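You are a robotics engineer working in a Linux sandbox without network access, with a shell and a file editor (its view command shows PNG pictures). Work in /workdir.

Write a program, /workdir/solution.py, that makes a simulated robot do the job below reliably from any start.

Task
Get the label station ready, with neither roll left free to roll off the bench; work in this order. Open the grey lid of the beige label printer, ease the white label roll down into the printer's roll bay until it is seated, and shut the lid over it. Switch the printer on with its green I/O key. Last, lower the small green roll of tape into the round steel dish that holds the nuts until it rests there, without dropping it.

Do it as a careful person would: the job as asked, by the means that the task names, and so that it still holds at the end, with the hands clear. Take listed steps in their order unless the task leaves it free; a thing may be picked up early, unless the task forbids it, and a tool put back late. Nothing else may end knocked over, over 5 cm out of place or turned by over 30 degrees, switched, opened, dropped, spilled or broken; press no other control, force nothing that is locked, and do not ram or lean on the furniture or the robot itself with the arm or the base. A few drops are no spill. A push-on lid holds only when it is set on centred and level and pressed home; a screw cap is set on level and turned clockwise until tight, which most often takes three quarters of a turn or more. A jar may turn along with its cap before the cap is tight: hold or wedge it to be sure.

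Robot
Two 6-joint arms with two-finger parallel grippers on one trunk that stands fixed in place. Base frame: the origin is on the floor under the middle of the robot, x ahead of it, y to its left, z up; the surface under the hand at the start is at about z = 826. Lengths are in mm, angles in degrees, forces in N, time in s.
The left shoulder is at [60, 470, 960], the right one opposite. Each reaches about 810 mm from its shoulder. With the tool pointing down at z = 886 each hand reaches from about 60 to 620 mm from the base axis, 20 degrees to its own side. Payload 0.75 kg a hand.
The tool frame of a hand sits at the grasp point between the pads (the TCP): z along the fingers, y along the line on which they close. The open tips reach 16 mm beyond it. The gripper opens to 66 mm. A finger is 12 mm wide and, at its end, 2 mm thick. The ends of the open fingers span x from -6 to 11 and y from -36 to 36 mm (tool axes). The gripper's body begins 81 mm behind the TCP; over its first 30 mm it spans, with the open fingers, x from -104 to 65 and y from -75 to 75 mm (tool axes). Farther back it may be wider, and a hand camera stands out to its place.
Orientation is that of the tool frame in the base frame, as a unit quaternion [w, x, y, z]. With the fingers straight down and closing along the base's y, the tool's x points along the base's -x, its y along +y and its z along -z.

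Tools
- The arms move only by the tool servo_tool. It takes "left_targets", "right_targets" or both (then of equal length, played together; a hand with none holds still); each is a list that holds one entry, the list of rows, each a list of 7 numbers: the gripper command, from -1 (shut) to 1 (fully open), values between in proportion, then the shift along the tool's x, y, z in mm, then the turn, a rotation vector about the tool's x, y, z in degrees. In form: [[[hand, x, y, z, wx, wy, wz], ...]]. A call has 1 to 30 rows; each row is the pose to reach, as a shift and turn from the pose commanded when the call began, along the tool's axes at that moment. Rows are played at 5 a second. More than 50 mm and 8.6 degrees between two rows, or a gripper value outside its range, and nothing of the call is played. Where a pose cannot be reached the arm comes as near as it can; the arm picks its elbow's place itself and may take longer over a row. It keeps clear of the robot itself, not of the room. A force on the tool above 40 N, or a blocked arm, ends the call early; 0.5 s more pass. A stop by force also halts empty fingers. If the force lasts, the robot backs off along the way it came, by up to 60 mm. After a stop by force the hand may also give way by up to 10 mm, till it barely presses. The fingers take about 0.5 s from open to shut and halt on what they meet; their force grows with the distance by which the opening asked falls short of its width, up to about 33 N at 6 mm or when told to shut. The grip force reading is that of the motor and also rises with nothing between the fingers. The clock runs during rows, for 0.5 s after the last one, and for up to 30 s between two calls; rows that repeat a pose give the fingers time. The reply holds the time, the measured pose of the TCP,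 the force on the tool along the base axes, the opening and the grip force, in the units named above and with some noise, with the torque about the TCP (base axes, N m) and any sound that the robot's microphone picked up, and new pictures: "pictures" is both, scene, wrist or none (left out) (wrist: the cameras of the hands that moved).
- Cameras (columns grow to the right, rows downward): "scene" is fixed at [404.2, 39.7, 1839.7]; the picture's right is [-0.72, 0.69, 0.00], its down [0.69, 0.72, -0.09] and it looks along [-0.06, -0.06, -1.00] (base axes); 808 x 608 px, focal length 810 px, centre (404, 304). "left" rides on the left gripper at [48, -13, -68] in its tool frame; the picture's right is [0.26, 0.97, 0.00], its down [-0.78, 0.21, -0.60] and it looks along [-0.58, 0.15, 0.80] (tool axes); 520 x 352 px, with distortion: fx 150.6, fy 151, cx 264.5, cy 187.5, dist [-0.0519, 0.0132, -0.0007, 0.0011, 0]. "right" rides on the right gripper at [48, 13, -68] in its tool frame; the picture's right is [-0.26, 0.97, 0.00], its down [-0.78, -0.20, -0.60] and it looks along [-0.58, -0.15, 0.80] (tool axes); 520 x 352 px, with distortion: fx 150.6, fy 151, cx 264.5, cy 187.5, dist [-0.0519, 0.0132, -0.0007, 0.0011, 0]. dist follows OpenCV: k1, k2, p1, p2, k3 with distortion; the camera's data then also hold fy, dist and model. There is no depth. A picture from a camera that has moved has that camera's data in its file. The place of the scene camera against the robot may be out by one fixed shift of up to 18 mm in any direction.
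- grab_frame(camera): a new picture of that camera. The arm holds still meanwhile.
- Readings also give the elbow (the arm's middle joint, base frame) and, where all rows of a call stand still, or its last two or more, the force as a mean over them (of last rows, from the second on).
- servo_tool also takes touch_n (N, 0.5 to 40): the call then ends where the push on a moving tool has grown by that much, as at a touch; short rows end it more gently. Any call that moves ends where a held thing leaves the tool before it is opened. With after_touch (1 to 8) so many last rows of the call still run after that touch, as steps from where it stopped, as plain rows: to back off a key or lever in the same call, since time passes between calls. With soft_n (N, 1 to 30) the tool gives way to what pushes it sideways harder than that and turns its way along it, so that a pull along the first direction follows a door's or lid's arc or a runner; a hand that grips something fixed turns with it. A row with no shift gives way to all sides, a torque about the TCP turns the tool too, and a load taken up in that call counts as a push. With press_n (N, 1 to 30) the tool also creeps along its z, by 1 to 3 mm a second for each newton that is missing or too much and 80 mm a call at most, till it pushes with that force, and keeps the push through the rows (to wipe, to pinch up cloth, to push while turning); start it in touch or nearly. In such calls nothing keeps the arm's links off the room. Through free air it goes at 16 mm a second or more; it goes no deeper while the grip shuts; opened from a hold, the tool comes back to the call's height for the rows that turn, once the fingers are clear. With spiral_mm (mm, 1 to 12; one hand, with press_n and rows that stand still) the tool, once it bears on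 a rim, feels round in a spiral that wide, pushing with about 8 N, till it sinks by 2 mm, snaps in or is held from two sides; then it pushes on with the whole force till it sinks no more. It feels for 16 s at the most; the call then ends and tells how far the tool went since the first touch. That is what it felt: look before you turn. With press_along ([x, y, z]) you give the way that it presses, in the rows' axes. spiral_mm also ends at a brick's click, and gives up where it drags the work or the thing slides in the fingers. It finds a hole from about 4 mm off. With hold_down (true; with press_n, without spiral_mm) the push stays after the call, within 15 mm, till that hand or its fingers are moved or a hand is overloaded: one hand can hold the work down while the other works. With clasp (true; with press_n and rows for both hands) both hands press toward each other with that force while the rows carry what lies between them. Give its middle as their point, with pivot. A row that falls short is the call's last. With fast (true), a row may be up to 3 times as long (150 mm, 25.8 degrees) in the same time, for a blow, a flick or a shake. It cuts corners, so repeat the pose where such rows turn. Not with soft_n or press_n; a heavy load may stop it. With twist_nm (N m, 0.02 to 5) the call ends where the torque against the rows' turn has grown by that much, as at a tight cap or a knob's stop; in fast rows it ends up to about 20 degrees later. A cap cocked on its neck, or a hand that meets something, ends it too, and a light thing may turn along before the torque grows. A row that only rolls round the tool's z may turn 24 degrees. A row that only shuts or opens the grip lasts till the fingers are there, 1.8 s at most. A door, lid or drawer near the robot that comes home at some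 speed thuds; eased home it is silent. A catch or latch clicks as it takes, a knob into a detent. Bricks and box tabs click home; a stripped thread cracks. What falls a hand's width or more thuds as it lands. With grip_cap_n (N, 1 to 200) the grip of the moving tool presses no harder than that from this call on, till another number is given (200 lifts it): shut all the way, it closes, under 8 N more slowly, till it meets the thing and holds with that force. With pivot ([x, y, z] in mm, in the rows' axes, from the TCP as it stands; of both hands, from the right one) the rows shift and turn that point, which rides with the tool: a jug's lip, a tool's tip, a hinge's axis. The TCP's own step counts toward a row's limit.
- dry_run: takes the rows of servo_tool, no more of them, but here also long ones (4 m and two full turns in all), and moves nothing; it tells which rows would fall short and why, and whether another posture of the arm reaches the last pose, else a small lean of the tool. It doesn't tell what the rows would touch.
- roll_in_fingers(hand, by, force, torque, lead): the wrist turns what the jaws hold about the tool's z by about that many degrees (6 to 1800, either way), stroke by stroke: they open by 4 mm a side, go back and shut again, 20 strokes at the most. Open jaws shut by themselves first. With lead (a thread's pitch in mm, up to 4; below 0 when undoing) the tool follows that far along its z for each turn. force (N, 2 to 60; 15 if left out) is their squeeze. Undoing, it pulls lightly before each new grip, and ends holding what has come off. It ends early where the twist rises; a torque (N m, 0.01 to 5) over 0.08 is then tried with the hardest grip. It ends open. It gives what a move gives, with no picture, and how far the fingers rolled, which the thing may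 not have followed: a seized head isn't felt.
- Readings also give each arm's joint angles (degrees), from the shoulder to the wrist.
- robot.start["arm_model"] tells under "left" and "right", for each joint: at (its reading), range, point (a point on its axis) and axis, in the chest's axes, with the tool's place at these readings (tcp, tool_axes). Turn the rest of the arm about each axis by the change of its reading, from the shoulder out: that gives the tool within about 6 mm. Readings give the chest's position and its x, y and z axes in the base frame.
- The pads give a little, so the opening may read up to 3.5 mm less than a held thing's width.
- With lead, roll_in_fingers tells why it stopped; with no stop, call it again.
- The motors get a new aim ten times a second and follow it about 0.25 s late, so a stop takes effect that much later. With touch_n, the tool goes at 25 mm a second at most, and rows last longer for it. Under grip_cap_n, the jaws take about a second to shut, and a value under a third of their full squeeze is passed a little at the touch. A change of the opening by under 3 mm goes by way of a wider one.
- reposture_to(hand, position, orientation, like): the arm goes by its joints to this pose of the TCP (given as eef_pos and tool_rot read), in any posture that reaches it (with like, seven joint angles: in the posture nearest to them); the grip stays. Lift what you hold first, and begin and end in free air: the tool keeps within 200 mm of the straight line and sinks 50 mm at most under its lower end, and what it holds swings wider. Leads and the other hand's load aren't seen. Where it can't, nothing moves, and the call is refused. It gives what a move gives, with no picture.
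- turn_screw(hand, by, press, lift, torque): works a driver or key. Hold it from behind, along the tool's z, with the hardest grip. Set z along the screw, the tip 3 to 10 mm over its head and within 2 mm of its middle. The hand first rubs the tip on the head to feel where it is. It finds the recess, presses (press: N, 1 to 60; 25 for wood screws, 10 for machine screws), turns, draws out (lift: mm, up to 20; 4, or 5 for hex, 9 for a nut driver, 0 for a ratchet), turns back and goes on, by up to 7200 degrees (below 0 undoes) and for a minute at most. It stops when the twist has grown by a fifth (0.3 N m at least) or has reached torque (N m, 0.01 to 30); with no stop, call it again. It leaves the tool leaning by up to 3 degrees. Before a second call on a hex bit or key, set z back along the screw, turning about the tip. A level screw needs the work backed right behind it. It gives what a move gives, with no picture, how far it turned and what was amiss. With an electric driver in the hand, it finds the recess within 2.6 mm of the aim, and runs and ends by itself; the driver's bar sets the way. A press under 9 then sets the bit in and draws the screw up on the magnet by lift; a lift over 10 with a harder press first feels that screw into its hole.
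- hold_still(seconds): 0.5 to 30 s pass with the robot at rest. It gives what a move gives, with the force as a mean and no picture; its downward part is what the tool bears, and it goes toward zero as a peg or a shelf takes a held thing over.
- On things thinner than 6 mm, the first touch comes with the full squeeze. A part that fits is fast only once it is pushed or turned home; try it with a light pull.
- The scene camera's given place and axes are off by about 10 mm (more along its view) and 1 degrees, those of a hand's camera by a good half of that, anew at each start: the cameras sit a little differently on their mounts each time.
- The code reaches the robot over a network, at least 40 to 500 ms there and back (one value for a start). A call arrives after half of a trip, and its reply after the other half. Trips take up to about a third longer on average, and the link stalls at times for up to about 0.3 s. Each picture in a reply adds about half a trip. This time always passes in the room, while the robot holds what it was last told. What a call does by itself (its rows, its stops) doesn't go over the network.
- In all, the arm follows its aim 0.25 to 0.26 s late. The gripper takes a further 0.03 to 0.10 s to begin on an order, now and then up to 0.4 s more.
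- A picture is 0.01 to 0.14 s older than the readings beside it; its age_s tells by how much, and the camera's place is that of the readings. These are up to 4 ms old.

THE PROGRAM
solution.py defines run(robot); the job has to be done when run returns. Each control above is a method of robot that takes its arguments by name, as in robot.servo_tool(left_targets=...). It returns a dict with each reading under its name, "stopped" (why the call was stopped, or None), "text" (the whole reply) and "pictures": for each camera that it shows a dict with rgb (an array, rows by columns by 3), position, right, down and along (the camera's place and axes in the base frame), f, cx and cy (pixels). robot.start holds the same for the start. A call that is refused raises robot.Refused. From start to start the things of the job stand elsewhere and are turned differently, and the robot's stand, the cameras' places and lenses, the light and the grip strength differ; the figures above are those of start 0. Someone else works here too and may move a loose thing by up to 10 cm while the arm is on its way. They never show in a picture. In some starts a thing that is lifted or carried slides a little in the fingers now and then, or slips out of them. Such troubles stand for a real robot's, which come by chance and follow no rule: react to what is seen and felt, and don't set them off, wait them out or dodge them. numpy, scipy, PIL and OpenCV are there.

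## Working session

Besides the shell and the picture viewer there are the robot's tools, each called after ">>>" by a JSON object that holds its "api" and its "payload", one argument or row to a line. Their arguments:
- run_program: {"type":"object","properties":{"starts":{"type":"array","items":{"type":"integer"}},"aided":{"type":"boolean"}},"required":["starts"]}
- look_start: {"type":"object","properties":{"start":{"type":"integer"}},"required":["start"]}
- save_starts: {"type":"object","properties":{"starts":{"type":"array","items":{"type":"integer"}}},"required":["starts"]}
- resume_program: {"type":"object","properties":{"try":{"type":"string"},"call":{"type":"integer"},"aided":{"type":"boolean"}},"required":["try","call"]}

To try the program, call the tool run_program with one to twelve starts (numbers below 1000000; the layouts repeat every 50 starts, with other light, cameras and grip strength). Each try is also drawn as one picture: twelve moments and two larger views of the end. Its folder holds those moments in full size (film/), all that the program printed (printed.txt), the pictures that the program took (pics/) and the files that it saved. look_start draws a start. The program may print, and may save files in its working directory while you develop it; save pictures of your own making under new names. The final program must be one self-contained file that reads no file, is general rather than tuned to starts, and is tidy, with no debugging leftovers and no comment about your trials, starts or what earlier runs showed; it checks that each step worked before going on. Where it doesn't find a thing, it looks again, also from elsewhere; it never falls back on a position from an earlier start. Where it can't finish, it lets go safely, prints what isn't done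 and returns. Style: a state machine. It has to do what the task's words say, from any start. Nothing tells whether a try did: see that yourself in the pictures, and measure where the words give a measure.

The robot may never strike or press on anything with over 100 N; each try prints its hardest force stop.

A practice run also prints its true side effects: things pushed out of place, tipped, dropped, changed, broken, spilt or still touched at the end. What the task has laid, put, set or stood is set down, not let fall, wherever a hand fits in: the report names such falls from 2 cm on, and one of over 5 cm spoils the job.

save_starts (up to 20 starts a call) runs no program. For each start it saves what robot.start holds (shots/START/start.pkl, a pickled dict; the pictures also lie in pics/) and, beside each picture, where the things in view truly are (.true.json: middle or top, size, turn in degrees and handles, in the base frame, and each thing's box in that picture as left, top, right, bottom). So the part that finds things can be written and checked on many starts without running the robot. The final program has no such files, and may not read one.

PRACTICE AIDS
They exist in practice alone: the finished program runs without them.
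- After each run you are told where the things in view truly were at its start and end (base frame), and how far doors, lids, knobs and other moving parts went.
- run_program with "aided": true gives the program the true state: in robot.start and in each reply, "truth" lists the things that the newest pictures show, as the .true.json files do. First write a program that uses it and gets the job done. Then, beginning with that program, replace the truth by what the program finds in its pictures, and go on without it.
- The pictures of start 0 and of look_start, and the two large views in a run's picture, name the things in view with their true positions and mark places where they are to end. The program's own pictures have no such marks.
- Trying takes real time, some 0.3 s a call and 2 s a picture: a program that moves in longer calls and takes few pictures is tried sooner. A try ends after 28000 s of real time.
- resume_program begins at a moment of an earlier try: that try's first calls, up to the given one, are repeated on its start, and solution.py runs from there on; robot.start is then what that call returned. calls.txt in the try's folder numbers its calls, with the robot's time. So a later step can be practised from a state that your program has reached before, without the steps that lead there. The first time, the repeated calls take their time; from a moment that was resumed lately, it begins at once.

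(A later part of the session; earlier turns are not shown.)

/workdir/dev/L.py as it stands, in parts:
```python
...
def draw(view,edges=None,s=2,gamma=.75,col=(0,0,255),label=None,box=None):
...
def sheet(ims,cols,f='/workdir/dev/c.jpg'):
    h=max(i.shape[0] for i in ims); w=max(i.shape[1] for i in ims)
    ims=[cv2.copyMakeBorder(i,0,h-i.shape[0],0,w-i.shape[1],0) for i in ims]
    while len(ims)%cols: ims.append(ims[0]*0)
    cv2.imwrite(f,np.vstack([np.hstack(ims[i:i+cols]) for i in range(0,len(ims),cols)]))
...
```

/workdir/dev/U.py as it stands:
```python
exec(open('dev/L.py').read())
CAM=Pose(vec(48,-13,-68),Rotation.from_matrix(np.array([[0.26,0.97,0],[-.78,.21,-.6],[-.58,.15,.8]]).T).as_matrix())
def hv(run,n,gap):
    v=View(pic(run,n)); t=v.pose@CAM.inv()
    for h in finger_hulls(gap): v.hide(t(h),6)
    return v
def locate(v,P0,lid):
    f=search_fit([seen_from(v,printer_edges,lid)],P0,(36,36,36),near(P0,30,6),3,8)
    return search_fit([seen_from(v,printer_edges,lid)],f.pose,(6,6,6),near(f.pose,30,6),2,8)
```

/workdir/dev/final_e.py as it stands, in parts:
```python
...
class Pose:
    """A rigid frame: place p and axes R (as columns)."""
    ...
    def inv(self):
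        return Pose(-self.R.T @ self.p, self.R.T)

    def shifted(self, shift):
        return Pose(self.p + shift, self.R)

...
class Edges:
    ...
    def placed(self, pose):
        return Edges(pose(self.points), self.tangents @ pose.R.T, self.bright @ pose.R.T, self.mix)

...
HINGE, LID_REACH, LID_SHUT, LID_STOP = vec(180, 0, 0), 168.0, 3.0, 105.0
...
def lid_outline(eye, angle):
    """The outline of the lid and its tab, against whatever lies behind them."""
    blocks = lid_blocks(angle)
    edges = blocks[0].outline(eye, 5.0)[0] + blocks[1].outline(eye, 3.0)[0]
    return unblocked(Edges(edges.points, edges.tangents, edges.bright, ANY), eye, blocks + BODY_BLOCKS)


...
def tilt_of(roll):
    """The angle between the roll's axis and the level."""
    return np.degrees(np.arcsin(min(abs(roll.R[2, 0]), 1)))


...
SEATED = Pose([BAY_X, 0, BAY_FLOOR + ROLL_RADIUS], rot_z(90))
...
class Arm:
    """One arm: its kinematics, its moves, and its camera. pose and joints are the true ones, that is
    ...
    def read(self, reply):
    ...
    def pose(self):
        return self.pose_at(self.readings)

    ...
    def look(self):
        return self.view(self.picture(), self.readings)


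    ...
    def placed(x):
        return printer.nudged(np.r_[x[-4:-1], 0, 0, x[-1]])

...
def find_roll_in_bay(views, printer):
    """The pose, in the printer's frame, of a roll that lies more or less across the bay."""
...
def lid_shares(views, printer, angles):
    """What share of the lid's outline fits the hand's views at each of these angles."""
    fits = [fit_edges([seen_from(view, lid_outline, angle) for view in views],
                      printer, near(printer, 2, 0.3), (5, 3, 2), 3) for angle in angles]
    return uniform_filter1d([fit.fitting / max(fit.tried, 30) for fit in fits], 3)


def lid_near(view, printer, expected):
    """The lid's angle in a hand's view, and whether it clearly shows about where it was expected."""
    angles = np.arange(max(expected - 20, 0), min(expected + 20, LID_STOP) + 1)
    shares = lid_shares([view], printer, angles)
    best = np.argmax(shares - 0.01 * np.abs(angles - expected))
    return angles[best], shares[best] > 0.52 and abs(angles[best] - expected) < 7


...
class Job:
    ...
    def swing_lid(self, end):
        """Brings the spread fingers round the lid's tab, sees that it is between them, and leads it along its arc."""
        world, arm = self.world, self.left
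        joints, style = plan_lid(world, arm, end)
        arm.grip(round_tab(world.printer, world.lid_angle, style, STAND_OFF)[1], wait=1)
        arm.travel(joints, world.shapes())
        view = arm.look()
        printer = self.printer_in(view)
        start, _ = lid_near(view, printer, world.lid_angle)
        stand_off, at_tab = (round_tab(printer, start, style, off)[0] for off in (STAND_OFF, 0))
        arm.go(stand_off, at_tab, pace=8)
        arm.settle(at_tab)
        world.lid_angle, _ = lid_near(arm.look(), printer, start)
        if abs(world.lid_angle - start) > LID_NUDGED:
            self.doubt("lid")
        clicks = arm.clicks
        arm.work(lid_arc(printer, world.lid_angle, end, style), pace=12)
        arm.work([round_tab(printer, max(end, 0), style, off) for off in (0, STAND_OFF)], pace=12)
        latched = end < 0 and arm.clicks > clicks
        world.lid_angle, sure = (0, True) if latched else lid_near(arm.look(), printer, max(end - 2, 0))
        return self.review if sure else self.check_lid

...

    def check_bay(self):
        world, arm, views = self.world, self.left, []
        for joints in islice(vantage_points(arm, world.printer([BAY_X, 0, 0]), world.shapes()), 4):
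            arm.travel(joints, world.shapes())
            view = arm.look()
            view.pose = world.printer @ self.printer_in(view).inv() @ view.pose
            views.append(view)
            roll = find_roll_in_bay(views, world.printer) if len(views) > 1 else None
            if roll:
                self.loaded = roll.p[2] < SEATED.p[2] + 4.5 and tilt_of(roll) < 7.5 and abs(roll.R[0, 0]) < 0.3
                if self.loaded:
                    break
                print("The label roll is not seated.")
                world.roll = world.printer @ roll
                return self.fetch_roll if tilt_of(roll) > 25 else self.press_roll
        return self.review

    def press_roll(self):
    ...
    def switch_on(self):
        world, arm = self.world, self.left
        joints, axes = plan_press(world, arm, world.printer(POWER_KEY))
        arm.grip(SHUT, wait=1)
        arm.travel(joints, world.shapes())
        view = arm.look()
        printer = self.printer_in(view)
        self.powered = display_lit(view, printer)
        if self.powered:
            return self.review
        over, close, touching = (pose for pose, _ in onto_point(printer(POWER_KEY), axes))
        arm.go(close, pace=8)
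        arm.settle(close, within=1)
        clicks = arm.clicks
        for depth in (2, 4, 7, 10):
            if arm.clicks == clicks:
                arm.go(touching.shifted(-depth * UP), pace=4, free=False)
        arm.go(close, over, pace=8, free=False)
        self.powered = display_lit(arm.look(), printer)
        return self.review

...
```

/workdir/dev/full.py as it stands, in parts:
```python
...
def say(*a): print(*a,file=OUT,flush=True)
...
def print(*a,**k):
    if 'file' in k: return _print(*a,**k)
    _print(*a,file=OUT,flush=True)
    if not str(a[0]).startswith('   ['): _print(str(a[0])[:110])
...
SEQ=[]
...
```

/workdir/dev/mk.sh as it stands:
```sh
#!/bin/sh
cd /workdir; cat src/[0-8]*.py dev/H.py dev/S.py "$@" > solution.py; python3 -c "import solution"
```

View /workdir/dev/c.jpg

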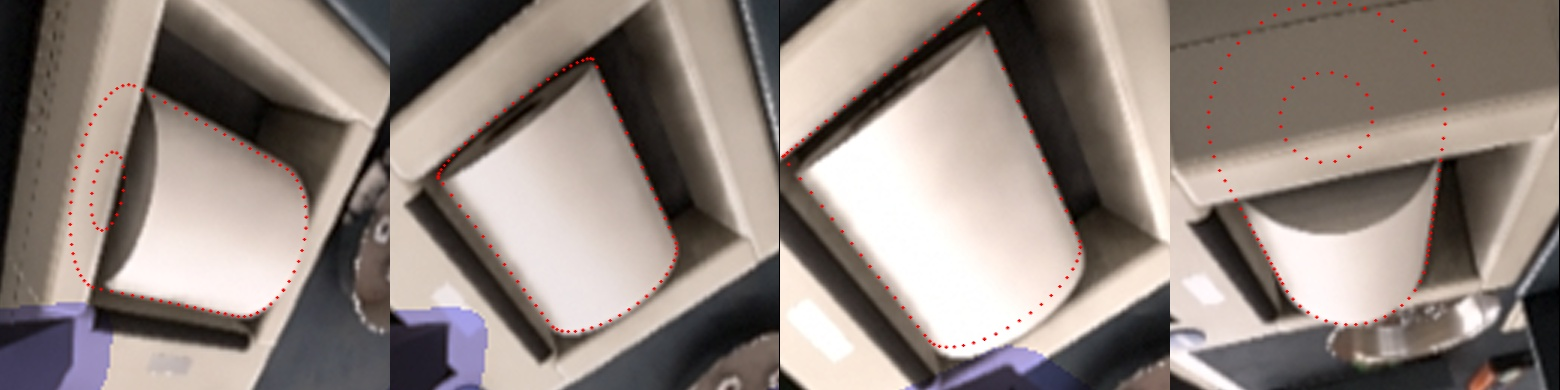

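```bash
cd /workdir && grep -h "in bay" runs/04[0-9]*/diag.txt | cut -c1-190 | tail -60; grep -n "def roll_in_bay_edges" -B2 -A16 src/*.py | cut -d- -f3- ; grep -n "def vantage_points" -A28 src/*.py | cut -d- -f3-
```

```text
  in bay 169/204 [ 90.4  -3.8 -29. ] [ 0.7 57.2 -3.4] lid 91.9 roll [ 89.  -2. -27.] yaw -90.0 tilt 11 tape [298.0, -167.0, 835.0] 0
  in bay 165/211 [ 94.6  -3.8 -27.7] [ 0.2 57.2 -2.5] lid 93.1 roll [ 94.  -3. -27.] yaw -90.0 tilt 4 tape [441.0, -248.0, 835.0] 0
  in bay 166/212 [ 95.1  -4.1 -28.3] [ 1.1 57.2 -2.8] lid 92.6 roll [ 94.  -3. -27.] yaw 90.0 tilt 4 tape [296.0, -225.0, 835.0] 0
  in bay 127/146 [ 93.9  -1.5 -27.3] [ 0.5 57.3 -0.8] lid 92.4 roll [ 93.  -2. -27.] yaw 90.0 tilt 4 tape [531.0, -227.0, 835.0] 0
  in bay 142/211 [ 92.7  -3.  -25.2] [ 1.1 57.1 -5.1] lid 93.8 roll [ 92.  -1. -27.] yaw 89.0 tilt 4 tape [298.0, -231.0, 835.0] 0
  in bay 106/145 [ 93.5  -1.5 -27.1] [ 0.7 57.3 -1. ] lid 92.6 roll [ 93.  -1. -27.] yaw -90.0 tilt 4 tape [536.0, -215.0, 835.0] 0
  in bay 129/145 [ 97.6  -0.4 -26.9] [ 0.6 57.3 -0.8] lid 92.4 roll [ 97.  -1. -27.] yaw 90.0 tilt 4 tape [268.0, -205.0, 835.0] 0
  in bay 111/149 [ 95.9   1.4 -22.3] [-0.3 57.3  0.2] lid 92.2 roll [ 94.  -3. -27.] yaw -89.0 tilt 4 tape [536.0, -215.0, 835.0] 0
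  in bay 110/149 [ 95.2  -2.4 -27.2] [-0.1 57.3 -0.7] lid 92.2 roll [ 94.  -3. -27.] yaw -89.0 tilt 4 tape [536.0, -215.0, 835.0] 0


src/30_models.py:207:def roll_in_bay_edges(eye, printer):
    """The edges of the roll that the printer leaves in sight; printer is its pose in the roll's frame."""
    blocks = [Block(*zip(block.low, block.high), pose=printer) for block in BODY_BLOCKS]
    near_rim = ring(np.sign(eye[0]) * ROLL_HALF * UP, ROLL_RADIUS, 1, 48, ANY).placed(LYING)
    return unblocked(roll_edges(eye, ANY) + near_rim, eye, blocks)


# The tape's frame lies in its middle, the dish's in the middle of its rim; both have z up.
TAPE_RADIUS, TAPE_CORE, TAPE_HALF = 31.0, 20.9, 9.5
DISH_RADIUS, DISH_HEIGHT, NUT_TOPS = 75.5, 42.0, -20.0
RESTING_TAPE = UP * (NUT_TOPS + TAPE_HALF)
GREEN = vec(-0.5, 1, -0.5)


def tape_edges(eye):
    return cylinder_edges(eye, TAPE_RADIUS, TAPE_HALF, 48, GREEN) + ring(TAPE_HALF * UP, TAPE_CORE, 1, 24, GREEN)

src/60_paths.py:11:def vantage_points(arm, target, shapes):
    """Joint angles from which the hand's camera sees a target, each as unlike the ones before as can be."""
    sides = product((10, 45, 80), (35, 55, 75), (-90, -30, 30, 90), (170, 210))
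    poses = [camera_on(arm, target, pointing(arm.side * azimuth, dip, twist), distance)
             for azimuth, dip, twist, distance in sides]
    choice = [q for pose in poses for q in arm.postures(pose)
              if arm.margin([(pose, WIDE)], q, [BENCH]) > 12 and arm.clearance(q, WIDE, shapes) > 45]
    taken, unlike = [], [-np.abs(q - arm.joints).sum() for q in choice]
    while choice:
        taken.append(choice.pop(int(np.argmax(unlike))))
        yield taken[-1]
        unlike = [min(np.abs(q - other).clip(0, 100).sum() for other in taken) for q in choice]


TAB_POINTS = vec(24, 0, 32) + lattice((8, 30, 3), 1)
TAB_SLACK, STAND_OFF = 11.0, 1.3


def round_tab(printer, angle, style, off=0.0):
    """The left hand with a finger loosely on either side of the lid's tab, and its opening.

    style tells by how much the hand swings out in the middle of the arc, and swings in and dips at its top;
    off (0 to 1 and more) draws it away from the tab."""
    lid, share, (bulge, veer, dip) = printer @ lid_pose(angle), max(angle, 0) / LID_STOP, style
    z = printer.R @ pointing(-50 - bulge * np.sin(np.pi * share) + veer * share, 18 + dip * share)[:, 2]
    y = unit(np.cross(z, lid.R[:, 0]))
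    pose = tool_at(lid([24, 6, 32]), np.column_stack([np.cross(y, z), y, z]))
    x, across, depth = (pose.inv()(lid(TAB_POINTS)) - vec(TIP_X, 0, TIP_Z)).T * vec(1, 1, -1)[:, None]
    across = across[(depth > 0) & (x < 7 + 0.21 * depth)]
```

```bash
cd /workdir && grep -H "in bay" runs/*/diag.txt | python -c "
import sys,re,numpy as np
rows=[]
for l in sys.stdin:
    m=re.search(r'runs/(\S+)/diag.txt:  in bay (\d+)/(\d+) \[(.*?)\] \[(.*?)\].*roll \[(.*?)\]',l)
    if not m: print('??',l[:150].strip()); continue
    p,a,t=(np.array(m[i].split(),float) for i in (4,5,6))
    rows.append((m[1],int(m[2])/int(m[3]),p,a,t))
print(len(rows))
for r in rows:
    if r[2][2]>-25 or abs(r[3][2])>5 or r[4][2]>-26 : print(r[0],round(r[1],2),r[2],r[3],r[4])
print(np.percentile([r[2][2] for r in rows],[0,5,25,50,75,95,100]))
"; grep -l "not seated" runs/*/printed.txt | tr '\n' ' '; python - <<'E'
import pickle
c=pickle.load(open('/workdir/dev/cals.pkl','rb')); print(len(c),sorted(c)[:3],sorted(c)[-3:])
E
```

```text
57
018_start3 0.76 [ 98.   -3.5 -24.8] [-0.1 57.3  0.2] [ 97.  -5. -27.]
021_start62 0.83 [98.9  1.5  5.7] [ 0.7 41.1 40. ] [97.  1.  6.]
040_start46 0.67 [ 92.7  -3.  -25.2] [ 1.1 57.1 -5.1] [ 92.  -1. -27.]
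049_start3030 0.74 [ 95.9   1.4 -22.3] [-0.3 57.3  0.2] [ 94.  -3. -27.]
[-29.   -28.46 -27.4  -27.   -26.8  -25.12   5.7 ]
runs/021_start62/printed.txt runs/031_start42/printed.txt runs/049_start3030/printed.txt runs/053_start4040/printed.txt 56 ['018_start1', '018_start12', '018_start2'] ['040_start46', '043_start3021', '043_start3030']
```

```bash
cd /workdir && python - <<'E'
exec(open('dev/U.py').read())
run='053_start4048'; P0=Pose([355,45,903])
v1,v2=hv(run,'050_left',25),hv(run,'052_left',25)
f=locate(v1,P0,0); P=f.pose; print(f.fitting,f.tried)
ang=np.arange(0,21)
print(lid_shares([v1],P,ang)); print(lid_shares([v2],P,ang)); print(lid_near(v1,P,0),lid_near(v2,P,0))
rng=np.random.default_rng(0)
print('with 1 mm of pose error:',[int(lid_near(v2,P.shifted(rng.normal(size=3)),0)[0]) for _ in range(12)], [int(lid_near(v1,P.shifted(rng.normal(size=3)),0)[0]) for _ in range(12)])
sheet([draw(v,[lid_outline(P.inv()(v.pose.p),0).placed(P)],1.2) for v in (v1,v2)],2)
run='053_start4040'; P0=Pose([355,95,903]); vs=[]
for n,gap in (('117_left',66),('124_left',66),('130_left',0),('136_left',0)):
    v=hv(run,n,gap); v.pose=P0@locate(v,P0,94).pose.inv()@v.pose; vs.append(v)
import copy
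for sel in ((0,1),(0,1,3),(0,1,2,3)):
    out=[]
    for k in range(6):
        ws=[copy.copy(vs[i]) for i in sel]
        for w in ws: w.pose=w.pose.shifted(rng.normal(size=3)*.5)
        out.append(find_roll_in_bay(ws,P0).p[1:].round(1).tolist())
    print(sel,out)
E
```

```text
104 115
[0.61 0.58 0.49 0.39 0.32 0.31 0.32 0.33 0.4  0.42 0.46 0.42 0.48 0.49 0.56 0.51 0.48 0.43 0.4  0.37 0.34]
[0.42 0.36 0.32 0.31 0.36 0.36 0.44 0.4  0.41 0.39 0.47 0.55 0.52 0.46 0.36 0.33 0.32 0.31 0.28 0.25 0.24]
(np.int64(0), np.True_) (np.int64(11), np.False_)
with 1 mm of pose error: [11, 11, 11, 0, 0, 0, 11, 11, 0, 0, 0, 11] [0, 0, 0, 0, 0, 0, 0, 0, 0, 0, 0, 0]
(0, 1) [[2.5, -23.3], [0.6, -27.2], [3.2, -23.7], [0.2, -27.4], [0.4, -26.9], [2.4, -23.3]]
(0, 1, 3) [[1.4, -25.7], [0.7, -26.4], [-0.4, -27.3], [0.9, -26.5], [-0.3, -27.3], [0.3, -27.0]]
(0, 1, 2, 3) [[0.0, -26.2], [-0.8, -26.8], [-0.3, -27.4], [0.0, -26.7], [-0.7, -28.5], [-0.6, -27.3]]
```

View /workdir/dev/c.jpg

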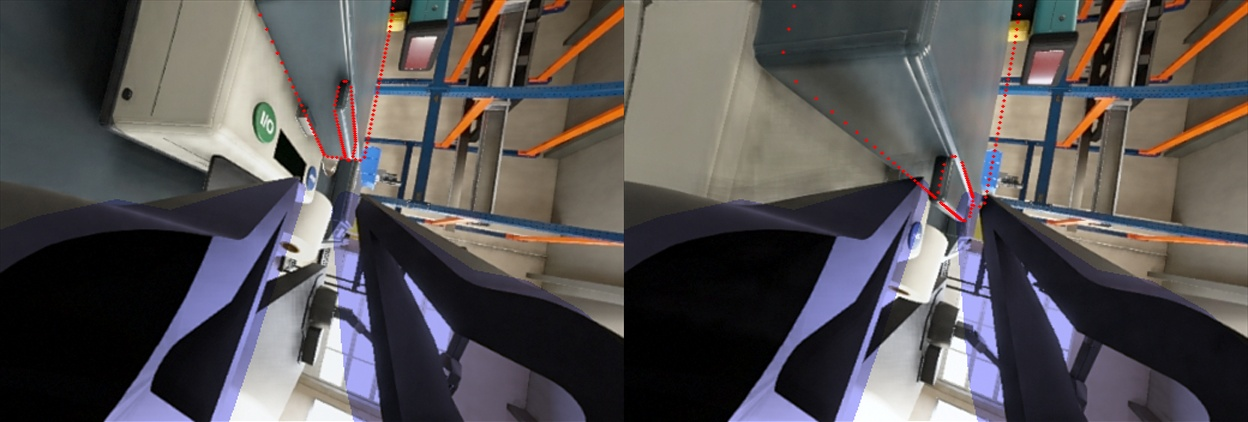

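```bash
cd /workdir && python - <<'E'
exec(open('dev/ed.py').read())
f='src/80_job.py'
import os
print(open('dev/ed.py').read())
s=open(f).read()
def rep(a,b):
    global s
    assert s.count(a)==1,a
    s=s.replace(a,b)
rep('''        """Brings the spread fingers round the lid's tab, sees that it is between them, and leads it along its arc."""
''','''        """Brings the spread fingers round the lid's tab, sees that they have not nudged an open lid,
        and leads it along its arc."""
''')
rep('''        world.lid_angle, _ = lid_near(arm.look(), printer, start)
''','''        world.lid_angle = lid_near(arm.look(), printer, start)[0] if start > LID_SHUT else start
''')
rep('''        for depth in (2, 4, 7, 10):''','''        for depth in (-1, 1, 3, 5, 7, 10):''')
rep('''    def check_bay(self):
        world, arm, views = self.world, self.left, []
''','''    def check_bay(self):
        """Looks into the bay from two to four sides, until the roll shows as seated."""
        world, arm, views, roll = self.world, self.left, [], None
''')
rep('''            if roll:
                self.loaded = roll.p[2] < SEATED.p[2] + 4.5 and tilt_of(roll) < 7.5 and abs(roll.R[0, 0]) < 0.3
                if self.loaded:
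                    break
                print("The label roll is not seated.")
                world.roll = world.printer @ roll
                return self.fetch_roll if tilt_of(roll) > 25 else self.press_roll
        return self.review
''','''            if roll and roll.p[2] < SEATED.p[2] + 4.5 and tilt_of(roll) < 7.5 and abs(roll.R[0, 0]) < 0.3:
                self.loaded = True
                return self.review
        if not roll:
            return self.review
        print("The label roll is not seated.")
        world.roll = world.printer @ roll
        return self.fetch_roll if tilt_of(roll) > 25 else self.press_roll
''')
rep('''            roll = find_roll_in_bay(views, world.printer) if len(views) > 1 else None
''','''            if len(views) > 1:
                roll = find_roll_in_bay(views, world.printer) or roll
''')
open(f,'w').write(s)
E
cat src/*.py > solution.py; python dev/lint.py; cp solution.py dev/final_f.py; diff dev/final_e.py dev/final_f.py; cat dev/inj.py; cat dev/scen.py
```

```text
def sub(f,old,new,count=1):
    p='/workdir/src/'+f+'.py'; s=open(p).read()
    assert old in s, (f,old[:60]); open(p,'w').write(s.replace(old,new) if count==0 else s.replace(old,new,count))
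def cut(f,a,b,new):
    p='/workdir/src/'+f+'.py'; s=open(p).read(); i=s.index(a); j=len(s) if b is None else s.index(b,i)
    open(p,'w').write(s[:i]+new+s[j:])

unused top ['run'] twice []
unused methods []
unused attrs set()
dish_edges unused {'_eye'} shadows 
undefined set()
blank runs []
1664c1664,1665
<         """Brings the spread fingers round the lid's tab, sees that it is between them, and leads it along its arc."""
---
>         """Brings the spread fingers round the lid's tab, sees that they have not nudged an open lid,
>         and leads it along its arc."""
1675c1676
<         world.lid_angle, _ = lid_near(arm.look(), printer, start)
---
>         world.lid_angle = lid_near(arm.look(), printer, start)[0] if start > LID_SHUT else start
1802c1803,1804
<         world, arm, views = self.world, self.left, []
---
>         """Looks into the bay from two to four sides, until the roll shows as seated."""
>         world, arm, views, roll = self.world, self.left, [], None
1808,1816c1810,1819
<             roll = find_roll_in_bay(views, world.printer) if len(views) > 1 else None
<             if roll:
<                 self.loaded = roll.p[2] < SEATED.p[2] + 4.5 and tilt_of(roll) < 7.5 and abs(roll.R[0, 0]) < 0.3
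<                 if self.loaded:
<                     break
<                 print("The label roll is not seated.")
<                 world.roll = world.printer @ roll
<                 return self.fetch_roll if tilt_of(roll) > 25 else self.press_roll
<         return self.review
---
>             if len(views) > 1:
>                 roll = find_roll_in_bay(views, world.printer) or roll
>             if roll and roll.p[2] < SEATED.p[2] + 4.5 and tilt_of(roll) < 7.5 and abs(roll.R[0, 0]) < 0.3:
>                 self.loaded = True
>                 return self.review
>         if not roll:
>             return self.review
>         print("The label roll is not seated.")
>         world.roll = world.printer @ roll
>         return self.fetch_roll if tilt_of(roll) > 25 else self.press_roll
1846c1849
<         for depth in (2, 4, 7, 10):
---
>         for depth in (-1, 1, 3, 5, 7, 10):
LAYOUTS={(345.0, -96.0): 0, (237.0, -71.0): 1, (330.0, -30.0): 2, (295.0, -93.0): 3, (259.0, -82.0): 4, (302.0, -61.0): 5, (326.0, -22.0): 6, (397.0, -234.0): 7, (285.0, -104.0): 8, (354.0, -152.0): 9, (350.0, -60.0): 10, (391.0, -76.0): 11, (343.0, -84.0): 12, (276.0, -38.0): 13, (304.0, -169.0): 14, (353.0, -132.0): 15, (339.0, -29.0): 16, (236.0, -65.0): 17, (285.0, -162.0): 18, (353.0, -167.0): 19}
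# fault injection for practice: SCEN maps layout -> scenario
ONCE=set()
def scen(name):
    if SCEN.get(LAYOUT[0])==name and name not in ONCE: ONCE.add(name); say('>> inject',name); return True
LAYOUT=[None]
_init=Job.__init__
def init(self,robot): LAYOUT[0]=LAYOUTS.get(tuple(T['label roll']['centre'][:2])); _init(self,robot)
Job.__init__=init
def hook(n,f):
    old=getattr(Job,n)
    def g(self): return f(self) or old(self)
    g.__name__=n; setattr(Job,n,g)
def drop(job):
    a=job.carrier; a.grip(45,wait=4); a.follow(a.pose.shifted(-30*a.pose.R[:,2]),pace=30,free=False); a.grip(SHUT,wait=3); say('>> dropped',status())
def fr(job):
    global plan_shove
    for name,quarters in(('shove side',1),('shove axial',0)):
        if scen(name):
            _s=shoving
            def only(roll,axes,az,d):
                p=_s(roll,axes,az,d); bad=round((az-heading(roll.R[:,0]))/90)%2!=quarters or d<50
                return [(x.shifted(-300*UP*bad),g) for x,g in p]
            globals()['shoving']=only
            return job.shove_roll
hook('fetch_roll',fr)
def sr(job):
    a,w=job.carrier,job.world
    if scen('drop roll'):
        a.grip(60,wait=3); a.follow(a.pose.shifted(-50*a.pose.R[:,2]),pace=25,free=False); a.grip(SHUT,wait=3); say('>> dropped',status())
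    if SCEN.get(LAYOUT[0])=='stuck' and len(ONCE)<3: ONCE.add(len(ONCE)); raise Trouble('injected')
    if scen('stand roll'):
        p=a.pose@job.held; best=None
        for yaw in range(0,360,20):
            t=Pose(vec(*p.p[:2],BENCH_Z+41),rot_z(yaw)@rot_y(90))@job.held.inv()
            m,q=a.rate([(t.shifted(45*UP),29),(t,45)],w.shapes())
            sc=min(m,12)-np.abs(q-a.joints).sum()/100
            if not best or sc>best[0]: best=sc,q,t
        a.travel(best[1],w.shapes()); a.go(best[2],pace=6,free=False)
        job.let_go([(best[2].shifted(-a.side*3*best[2].R[:,1]+r*UP),40) for r in (0,60)],5); say('>> stood',status()); return job.review
    for name,tilt,y,z in(('lodge 42',42,-2,12),('lodge 22',22,-3,4)):
        if scen(name):
            t=w.printer@Pose([BAY_X-7,y,z],rot_z(-90)@rot_y(tilt))@job.held.inv()
            m,q=a.rate([(t.shifted(60*UP),29),(t,45)],w.shapes('printer')); a.travel(q,w.shapes()); a.go(t,pace=5,free=False)
            o=t.shifted(-a.side*2*t.R[:,1])
            job.let_go([(o,38),(o.shifted(-25*t.R[:,2]),42),(o.shifted(-45*t.R[:,2]+20*UP),50)],4); say('>> lodged',status()); return job.check_bay
hook('seat_roll',sr); hook('lay_roll',sr)
def st(job):
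    if scen('drop tape'): drop(job)
    if scen('dish off'): job.world.dish=job.world.dish.shifted(vec(-45,-40,0))
hook('set_tape',st)
def so(job):
    if scen('printer off'): job.world.printer=job.world.printer.shifted(vec(-20,45,0))
hook('switch_on',so)
SCEN={1:'dish off',3:'lodge 22',5:'drop tape',8:'printer off',9:'lodge 42'}
```

```bash
cd /workdir; echo "SCEN={3:'lodge 22',9:'lodge 42'}" > dev/scen.py; cat > dev/keylog.py <<'E'
_go=Arm.go
def go(self,*t,**o):
    try: _go(self,*t,**o)
    finally:
        if SEQ and SEQ[-1]=='switch_on': say('  key go',self.pose.p,self.reply['left_force'],'click' in self.reply['text'])
Arm.go=go
E
dev/mk.sh dev/full.py dev/inj.py dev/scen.py dev/keylog.py
```

```text
(no output)
```

>>> {"api": "run_program", "payload": {
  "starts": [103,109,4039,4040,4048],
  "aided": true
}}

```text
start 103: the program ran to its end; ended at 431 s after 197 calls; force stops 0; side effects: none; picture: runs/056_start103/film.png
truly, at the start (base frame, mm): printer lid middle [457.0, 95.0, 928.0], turned to -0.0 degrees (shut 0.0, open 105.0); label roll middle [295.0, -93.0, 864.0], turned -61.0 degrees; printer power key middle [355.0, 135.0, 901.0], slid to -0.0 (shut 0.0, open 2.0); insulating tape middle [441.0, -248.0, 835.0], turned -43.0 degrees; parts dish top [490.0, -110.0, 840.0], turned -90.0 degrees; print key middle [355.0, 55.0, 901.0], slid to -0.0 (shut 0.0, open 2.0); label printer middle [417.0, 95.0, 864.0], turned -90.0 degrees; nut middle [460.0, -122.0, 844.0], turned 25.0 degrees; nut middle [494.0, -141.0, 844.0], turned -90.0 degrees; nut middle [488.0, -113.0, 844.0], turned 2.0 degrees; nut middle [482.0, -80.0, 844.0], turned -21.0 degrees; steel parts dish middle [490.0, -110.0, 847.0], turned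 -90.0 degrees; nut middle [516.0, -126.0, 844.0], turned -67.0 degrees; nut middle [520.0, -99.0, 844.0], turned -44.0 degrees; barcode scanner middle [638.0, -40.0, 922.0], turned -90.0 degrees; label printer plug middle [585.0, 263.0, 906.0], turned 0.0 degrees
truly, at the end (base frame, mm): printer lid middle [457.0, 95.0, 928.0], turned to -0.0 degrees (shut 0.0, open 105.0); printer's roll bay top [458.0, 95.0, 838.0], turned -90.0 degrees; printer power key middle [355.0, 135.0, 901.0], slid to -0.0 (shut 0.0, open 2.0); insulating tape middle [493.0, -110.0, 857.0], turned -43.0 degrees; parts dish top [490.0, -110.0, 840.0], turned -90.0 degrees; scale power key middle [322.0, -560.0, 869.0], slid to -0.0 (shut 0.0, open 2.0); tare key middle [322.0, -600.0, 869.0], slid to -0.0 (shut 0.0, open 2.0); parts scale middle [425.0, -485.0, 863.0], turned -90.0 degrees
truly, parts that move: printer lid turns from 0 (shut) to 105 (open) degrees: -0 at the start, -0 to 94.4 on the way, -0 at the end; printer power key slides from 0 (shut) to 2 (open) mm: -0 at the start, -0 to 1.5 on the way, -0 at the end; print key slides from 0 (shut) to 2 (open) mm: -0 at the start, -0 to -0 on the way, -0 at the end; scale power key slides from 0 (shut) to 2 (open) mm: -0 at the start, -0 to -0 on the way, -0 at the end; tare key slides from 0 (shut) to 2 (open) mm: -0 at the start, -0 to -0 on the way, -0 at the end; scanner trigger slides from 0 (shut) to 4 (open) mm: -0 at the start, -0 to -0 on the way, -0 at the end; left bench drawer slides from 0 (shut) to 360 (open) mm: 0 at the start, 0 to 0 on the way, 0 at the end
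check_bay: the printer is not where it was
The label roll is not seated.
The label station is ready.
find_station open_lid fetch_roll check_bay recover check_bay fetch_roll seat_roll check_bay shut_lid switch_on fetch_tape set_tape cpu 132

start 109: the program ran to its end; ended at 365 s after 167 calls; force stops 0; side effects: none; picture: runs/056_start109/film.png
truly, at the start (base frame, mm): printer lid middle [457.0, 45.0, 928.0], turned to -0.0 degrees (shut 0.0, open 105.0); label roll middle [354.0, -152.0, 864.0], turned 15.0 degrees; printer power key middle [355.0, 85.0, 901.0], slid to -0.0 (shut 0.0, open 2.0); insulating tape middle [328.0, -307.0, 835.0], turned -130.0 degrees; parts dish top [490.0, -160.0, 840.0], turned -90.0 degrees; print key middle [355.0, 5.0, 901.0], slid to -0.0 (shut 0.0, open 2.0); nut middle [460.0, -172.0, 844.0], turned 25.0 degrees; nut middle [488.0, -163.0, 844.0], turned 2.0 degrees; nut middle [482.0, -130.0, 844.0], turned -21.0 degrees; nut middle [494.0, -191.0, 844.0], turned -90.0 degrees; steel parts dish middle [490.0, -160.0, 847.0], turned -90.0 degrees; nut middle [516.0, -176.0, 844.0], turned -67.0 degrees; nut middle [520.0, -149.0, 844.0], turned -44.0 degrees; label printer middle [417.0, 45.0, 864.0], turned -90.0 degrees; barcode scanner middle [638.0, -90.0, 922.0], turned -90.0 degrees
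truly, at the end (base frame, mm): printer lid middle [457.0, 45.0, 928.0], turned to -0.0 degrees (shut 0.0, open 105.0); printer's roll bay top [458.0, 45.0, 838.0], turned -90.0 degrees; printer power key middle [355.0, 85.0, 901.0], slid to -0.0 (shut 0.0, open 2.0); insulating tape middle [492.0, -160.0, 857.0], turned -131.0 degrees; parts dish top [490.0, -160.0, 840.0], turned -90.0 degrees; scale power key middle [322.0, -610.0, 869.0], slid to -0.0 (shut 0.0, open 2.0); tare key middle [322.0, -650.0, 869.0], slid to -0.0 (shut 0.0, open 2.0); parts scale middle [425.0, -535.0, 863.0], turned -90.0 degrees
truly, parts that move: printer lid turns from 0 (shut) to 105 (open) degrees: -0 at the start, -0 to 93.6 on the way, -0 at the end; printer power key slides from 0 (shut) to 2 (open) mm: -0 at the start, -0 to 1.1 on the way, -0 at the end; print key slides from 0 (shut) to 2 (open) mm: -0 at the start, -0 to -0 on the way, -0 at the end; scale power key slides from 0 (shut) to 2 (open) mm: -0 at the start, -0 to -0 on the way, -0 at the end; tare key slides from 0 (shut) to 2 (open) mm: -0 at the start, -0 to -0 on the way, -0 at the end; scanner trigger slides from 0 (shut) to 4 (open) mm: -0 at the start, -0 to -0 on the way, -0 at the end; left bench drawer slides from 0 (shut) to 360 (open) mm: 0 at the start, 0 to 0 on the way, 0 at the end; right bench drawer slides from 0 (shut) to 360 (open) mm: 0 at the start, 0 to 0 on the way, 0 at the end
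lay_roll: the right arm has no clear way
The label station is ready.
find_station open_lid fetch_roll recover lay_roll fetch_roll seat_roll check_bay shut_lid switch_on fetch_tape set_tape cpu 128

start 4039: the program ran to its end; ended at 401 s after 182 calls; force stops 0; side effects: none; picture: runs/056_start4039/film.png
truly, at the start (base frame, mm): printer lid middle [457.0, 95.0, 928.0], turned to -0.0 degrees (shut 0.0, open 105.0); label roll middle [293.0, -127.0, 864.0], turned 23.0 degrees; printer power key middle [355.0, 135.0, 901.0], slid to -0.0 (shut 0.0, open 2.0); insulating tape middle [383.0, -274.0, 835.0], turned 111.0 degrees; parts dish top [490.0, -110.0, 840.0], turned -90.0 degrees; print key middle [355.0, 55.0, 901.0], slid to -0.0 (shut 0.0, open 2.0); label printer middle [417.0, 95.0, 864.0], turned -90.0 degrees; nut middle [460.0, -122.0, 844.0], turned 25.0 degrees; nut middle [482.0, -80.0, 844.0], turned -21.0 degrees; nut middle [488.0, -113.0, 844.0], turned 2.0 degrees; nut middle [494.0, -141.0, 844.0], turned -90.0 degrees; steel parts dish middle [490.0, -110.0, 847.0], turned -90.0 degrees; nut middle [516.0, -126.0, 844.0], turned -67.0 degrees; nut middle [520.0, -99.0, 844.0], turned -44.0 degrees; label printer plug middle [585.0, 263.0, 906.0], turned 0.0 degrees
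truly, at the end (base frame, mm): printer lid middle [457.0, 95.0, 928.0], turned to -0.0 degrees (shut 0.0, open 105.0); printer's roll bay top [457.0, 95.0, 838.0], turned -90.0 degrees; printer power key middle [355.0, 135.0, 901.0], slid to -0.0 (shut 0.0, open 2.0); insulating tape middle [491.0, -108.0, 857.0], turned 111.0 degrees; parts dish top [490.0, -110.0, 840.0], turned -90.0 degrees; scale power key middle [322.0, -560.0, 869.0], slid to -0.0 (shut 0.0, open 2.0); tare key middle [322.0, -600.0, 869.0], slid to -0.0 (shut 0.0, open 2.0); parts scale middle [425.0, -485.0, 863.0], turned -90.0 degrees
truly, parts that move: printer lid turns from 0 (shut) to 105 (open) degrees: -0 at the start, -0 to 93.8 on the way, -0 at the end; printer power key slides from 0 (shut) to 2 (open) mm: -0 at the start, -0 to 1.5 on the way, -0 at the end; print key slides from 0 (shut) to 2 (open) mm: -0 at the start, -0 to -0 on the way, -0 at the end; scale power key slides from 0 (shut) to 2 (open) mm: -0 at the start, -0 to -0 on the way, -0 at the end; tare key slides from 0 (shut) to 2 (open) mm: -0 at the start, -0 to -0 on the way, -0 at the end; scanner trigger slides from 0 (shut) to 4 (open) mm: -0 at the start, -0 to -0 on the way, -0 at the end; left bench drawer slides from 0 (shut) to 360 (open) mm: 0 at the start, 0 to 0 on the way, 0 at the end; right bench drawer slides from 0 (shut) to 360 (open) mm: 0 at the start, 0 to 0 on the way, 0 at the end
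The label station is ready.
find_station open_lid fetch_roll lay_roll fetch_roll seat_roll check_bay shut_lid switch_on fetch_tape set_tape cpu 121

start 4040: the program ran to its end; ended at 387 s after 153 calls; force stops 0; side effects: none; picture: runs/056_start4040/film.png
truly, at the start (base frame, mm): printer lid middle [457.0, 95.0, 928.0], turned to -0.0 degrees (shut 0.0, open 105.0); label roll middle [316.0, -70.0, 864.0], turned -52.0 degrees; printer power key middle [355.0, 135.0, 901.0], slid to -0.0 (shut 0.0, open 2.0); insulating tape middle [462.0, -255.0, 835.0], turned -22.0 degrees; parts dish top [490.0, -110.0, 840.0], turned -90.0 degrees; print key middle [355.0, 55.0, 901.0], slid to -0.0 (shut 0.0, open 2.0); label printer middle [417.0, 95.0, 864.0], turned -90.0 degrees; nut middle [460.0, -122.0, 844.0], turned 25.0 degrees; nut middle [488.0, -113.0, 844.0], turned 2.0 degrees; nut middle [482.0, -80.0, 844.0], turned -21.0 degrees; nut middle [494.0, -141.0, 844.0], turned -90.0 degrees; steel parts dish middle [490.0, -110.0, 847.0], turned -90.0 degrees; nut middle [516.0, -126.0, 844.0], turned -67.0 degrees; nut middle [520.0, -99.0, 844.0], turned -44.0 degrees; label printer plug middle [585.0, 263.0, 906.0], turned 0.0 degrees; label printer cord middle [559.0, 187.0, 836.0]
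truly, at the end (base frame, mm): printer lid middle [457.0, 95.0, 928.0], turned to -0.0 degrees (shut 0.0, open 105.0); printer's roll bay top [458.0, 95.0, 838.0], turned -90.0 degrees; printer power key middle [355.0, 135.0, 901.0], slid to -0.0 (shut 0.0, open 2.0); insulating tape middle [491.0, -108.0, 857.0], turned -7.0 degrees; parts dish top [490.0, -110.0, 840.0], turned -90.0 degrees; scale power key middle [322.0, -560.0, 869.0], slid to -0.0 (shut 0.0, open 2.0); tare key middle [322.0, -600.0, 869.0], slid to -0.0 (shut 0.0, open 2.0); parts scale middle [425.0, -485.0, 863.0], turned -90.0 degrees
truly, parts that move: printer lid turns from 0 (shut) to 105 (open) degrees: -0 at the start, -0 to 93.2 on the way, -0 at the end; printer power key slides from 0 (shut) to 2 (open) mm: -0 at the start, -0 to 1.5 on the way, -0 at the end; print key slides from 0 (shut) to 2 (open) mm: -0 at the start, -0 to -0 on the way, -0 at the end; scale power key slides from 0 (shut) to 2 (open) mm: -0 at the start, -0 to -0 on the way, -0 at the end; tare key slides from 0 (shut) to 2 (open) mm: -0 at the start, -0 to -0 on the way, -0 at the end; scanner trigger slides from 0 (shut) to 4 (open) mm: -0 at the start, -0 to -0 on the way, -0 at the end; left bench drawer slides from 0 (shut) to 360 (open) mm: 0 at the start, 0 to 0 on the way, 0 at the end
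The label station is ready.
find_station open_lid fetch_roll seat_roll check_bay shut_lid switch_on fetch_tape set_tape cpu 114

start 4048: the program ran to its end; ended at 363 s after 141 calls; force stops 0; side effects: none; picture: runs/056_start4048/film.png
truly, at the start (base frame, mm): printer lid middle [457.0, 45.0, 928.0], turned to -0.0 degrees (shut 0.0, open 105.0); label roll middle [314.0, -97.0, 864.0], turned -32.0 degrees; printer power key middle [355.0, 85.0, 901.0], slid to -0.0 (shut 0.0, open 2.0); insulating tape middle [327.0, -321.0, 835.0], turned -56.0 degrees; parts dish top [490.0, -160.0, 840.0], turned -90.0 degrees; print key middle [355.0, 5.0, 901.0], slid to -0.0 (shut 0.0, open 2.0); nut middle [460.0, -172.0, 844.0], turned 25.0 degrees; label printer middle [417.0, 45.0, 864.0], turned -90.0 degrees; nut middle [482.0, -130.0, 844.0], turned -21.0 degrees; nut middle [488.0, -163.0, 844.0], turned 2.0 degrees; steel parts dish middle [490.0, -160.0, 847.0], turned -90.0 degrees; nut middle [494.0, -191.0, 844.0], turned -90.0 degrees; nut middle [516.0, -176.0, 844.0], turned -67.0 degrees; nut middle [520.0, -149.0, 844.0], turned -44.0 degrees
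truly, at the end (base frame, mm): printer lid middle [457.0, 45.0, 928.0], turned to -0.0 degrees (shut 0.0, open 105.0); printer's roll bay top [458.0, 45.0, 838.0], turned -90.0 degrees; printer power key middle [355.0, 85.0, 901.0], slid to -0.0 (shut 0.0, open 2.0); insulating tape middle [491.0, -159.0, 857.0], turned -52.0 degrees; parts dish top [490.0, -160.0, 840.0], turned -90.0 degrees; scale power key middle [322.0, -610.0, 869.0], slid to -0.0 (shut 0.0, open 2.0); tare key middle [322.0, -650.0, 869.0], slid to -0.0 (shut 0.0, open 2.0); parts scale middle [425.0, -535.0, 863.0], turned -90.0 degrees
truly, parts that move: printer lid turns from 0 (shut) to 105 (open) degrees: -0 at the start, -0 to 93 on the way, -0 at the end; printer power key slides from 0 (shut) to 2 (open) mm: -0 at the start, -0 to 1.5 on the way, -0 at the end; print key slides from 0 (shut) to 2 (open) mm: -0 at the start, -0 to -0 on the way, -0 at the end; scale power key slides from 0 (shut) to 2 (open) mm: -0 at the start, -0 to -0 on the way, -0 at the end; tare key slides from 0 (shut) to 2 (open) mm: -0 at the start, -0 to -0 on the way, -0 at the end; scanner trigger slides from 0 (shut) to 4 (open) mm: -0 at the start, -0 to -0 on the way, -0 at the end; left bench drawer slides from 0 (shut) to 360 (open) mm: 0 at the start, 0 to 0 on the way, 0 at the end
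A thing is not where it was; looking again.
The label station is ready.
find_station open_lid fetch_roll seat_roll check_bay shut_lid switch_on fetch_tape fetch_tape set_tape cpu 122
```

```bash
cd /workdir && cat src/*.py > solution.py; for d in runs/056_*; do echo $d; grep -E "key go|in bay|>>|seated|press_roll" $d/diag.txt | cut -c1-140; done
```

```text
runs/056_start103
>> inject lodge 22
>> lodged lid 93.2 roll [96. -5.  8.] yaw -90.0 tilt 36 tape [441.0, -248.0, 835.0] 0
  in bay 236/264 [96.8 -4.7  8.1] [ 1.1 47.1 32.6] lid 93.2 roll [96. -5.  8.] yaw -90.0 tilt 36 tape [441.0, -248.0, 835.0] 0
  in bay 284/292 [96.  -5.7  8.3] [ 0.3 47.1 32.6] lid 93.2 roll [96. -5.  8.] yaw -90.0 tilt 36 tape [441.0, -248.0, 835.0] 0
  in bay 370/408 [96.4 -5.7  8. ] [ 0.7 47.2 32.4] lid 93.2 roll [96. -5.  8.] yaw -90.0 tilt 36 tape [441.0, -248.0, 835.0] 0
  in bay 477/520 [96.4 -5.6  8. ] [ 0.7 47.1 32.6] lid 93.2 roll [96. -5.  8.] yaw -90.0 tilt 36 tape [441.0, -248.0, 835.0] 0
The label roll is not seated.
  in bay 157/202 [ 95.4  -1.6 -27.9] [ 0.1 57.2 -3.2] lid 93.6 roll [ 94.   0. -27.] yaw -90.0 tilt 11 tape [441.0, -248.0, 835.0] 0
  key go [358.8 132.4 926.1] [0.3, -2.4, 6.6] False
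  key go [359.  132.6 919. ] [1.0, -0.8, 7.7] True
  key go [358.4 133.  957.3] [-1.1, -0.1, -9.3] False
runs/056_start109
>> inject lodge 42
  in bay 128/142 [ 94.6   0.5 -26.9] [-0.  57.3 -0.1] lid 92.3 roll [ 94.   0. -27.] yaw -90.0 tilt 4 tape [328.0, -307.0, 835.0] 0
  key go [354.7  85.2 925.8] [0.5, -2.3, 6.8] False
  key go [355.1  86.1 925.5] [7.7, -13.2, -2.6] False
  key go [355.8  86.4 919.4] [-0.5, -2.2, 6.3] True
  key go [354.4  85.6 958. ] [-0.1, -1.2, -8.8] False
runs/056_start4039
  in bay 183/210 [ 96.   -3.3 -27. ] [ 0.2 57.2 -3.2] lid 92.6 roll [ 95.  -2. -27.] yaw -90.0 tilt 11 tape [383.0, -274.0, 835.0] 0
  key go [353.5 132.1 926.5] [0.9, -2.8, 7.3] False
  key go [353.3 134.9 925.2] [5.9, -9.3, -5.6] False
  key go [353.4 134.4 925.6] [4.2, -7.3, -4.9] False
  key go [353.9 134.2 925.9] [6.0, -7.9, -3.8] False
  key go [354.7 133.5 920.6] [1.5, -1.7, 7.2] False
  key go [354.8 133.6 919.4] [0.9, -1.2, 8.8] True
  key go [352.5 134.2 958.8] [1.5, 1.1, -9.2] False
runs/056_start4040
  in bay 144/206 [ 94.2  -2.5 -26.8] [ 0.6 57.1 -4.2] lid 92.5 roll [ 93.   0. -27.] yaw -90.0 tilt 4 tape [462.0, -255.0, 835.0] 0
  key go [349.2 141.4 929. ] [1.0, -0.8, 7.1] False
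  key go [350.  140.8 928.6] [-3.5, 6.7, 3.3] False
  key go [349.5 139.7 921.8] [1.6, -0.8, 8.4] False
  key go [349.8 140.  920.2] [-3.8, 3.2, 9.6] True
  key go [351.9 141.6 955.3] [-0.5, 0.5, -10.9] False
runs/056_start4048
  in bay 132/150 [ 97.1  -1.8 -27. ] [ 1.4 57.3 -0.7] lid 92.1 roll [ 96.  -2. -27.] yaw -91.0 tilt 4 tape [327.0, -321.0, 835.0] 0
  key go [350.7  90.3 924.8] [1.9, -1.3, 6.6] False
  key go [350.   90.6 923. ] [-8.3, 13.8, -1.2] False
  key go [350.1  90.5 923. ] [-9.1, 11.4, -1.2] False
  key go [351.2  91.1 921.9] [-8.2, 10.5, -2.2] False
  key go [352.7  89.4 920.6] [2.0, -2.5, 5.9] False
  key go [353.3  88.9 919.2] [0.8, -0.2, 7.6] True
  key go [348.9  89.4 955.7] [-0.2, 0.4, -10.3] False
```

```bash
cd /workdir && cmp solution.py dev/final_f.py
```

```text
(no output)
```

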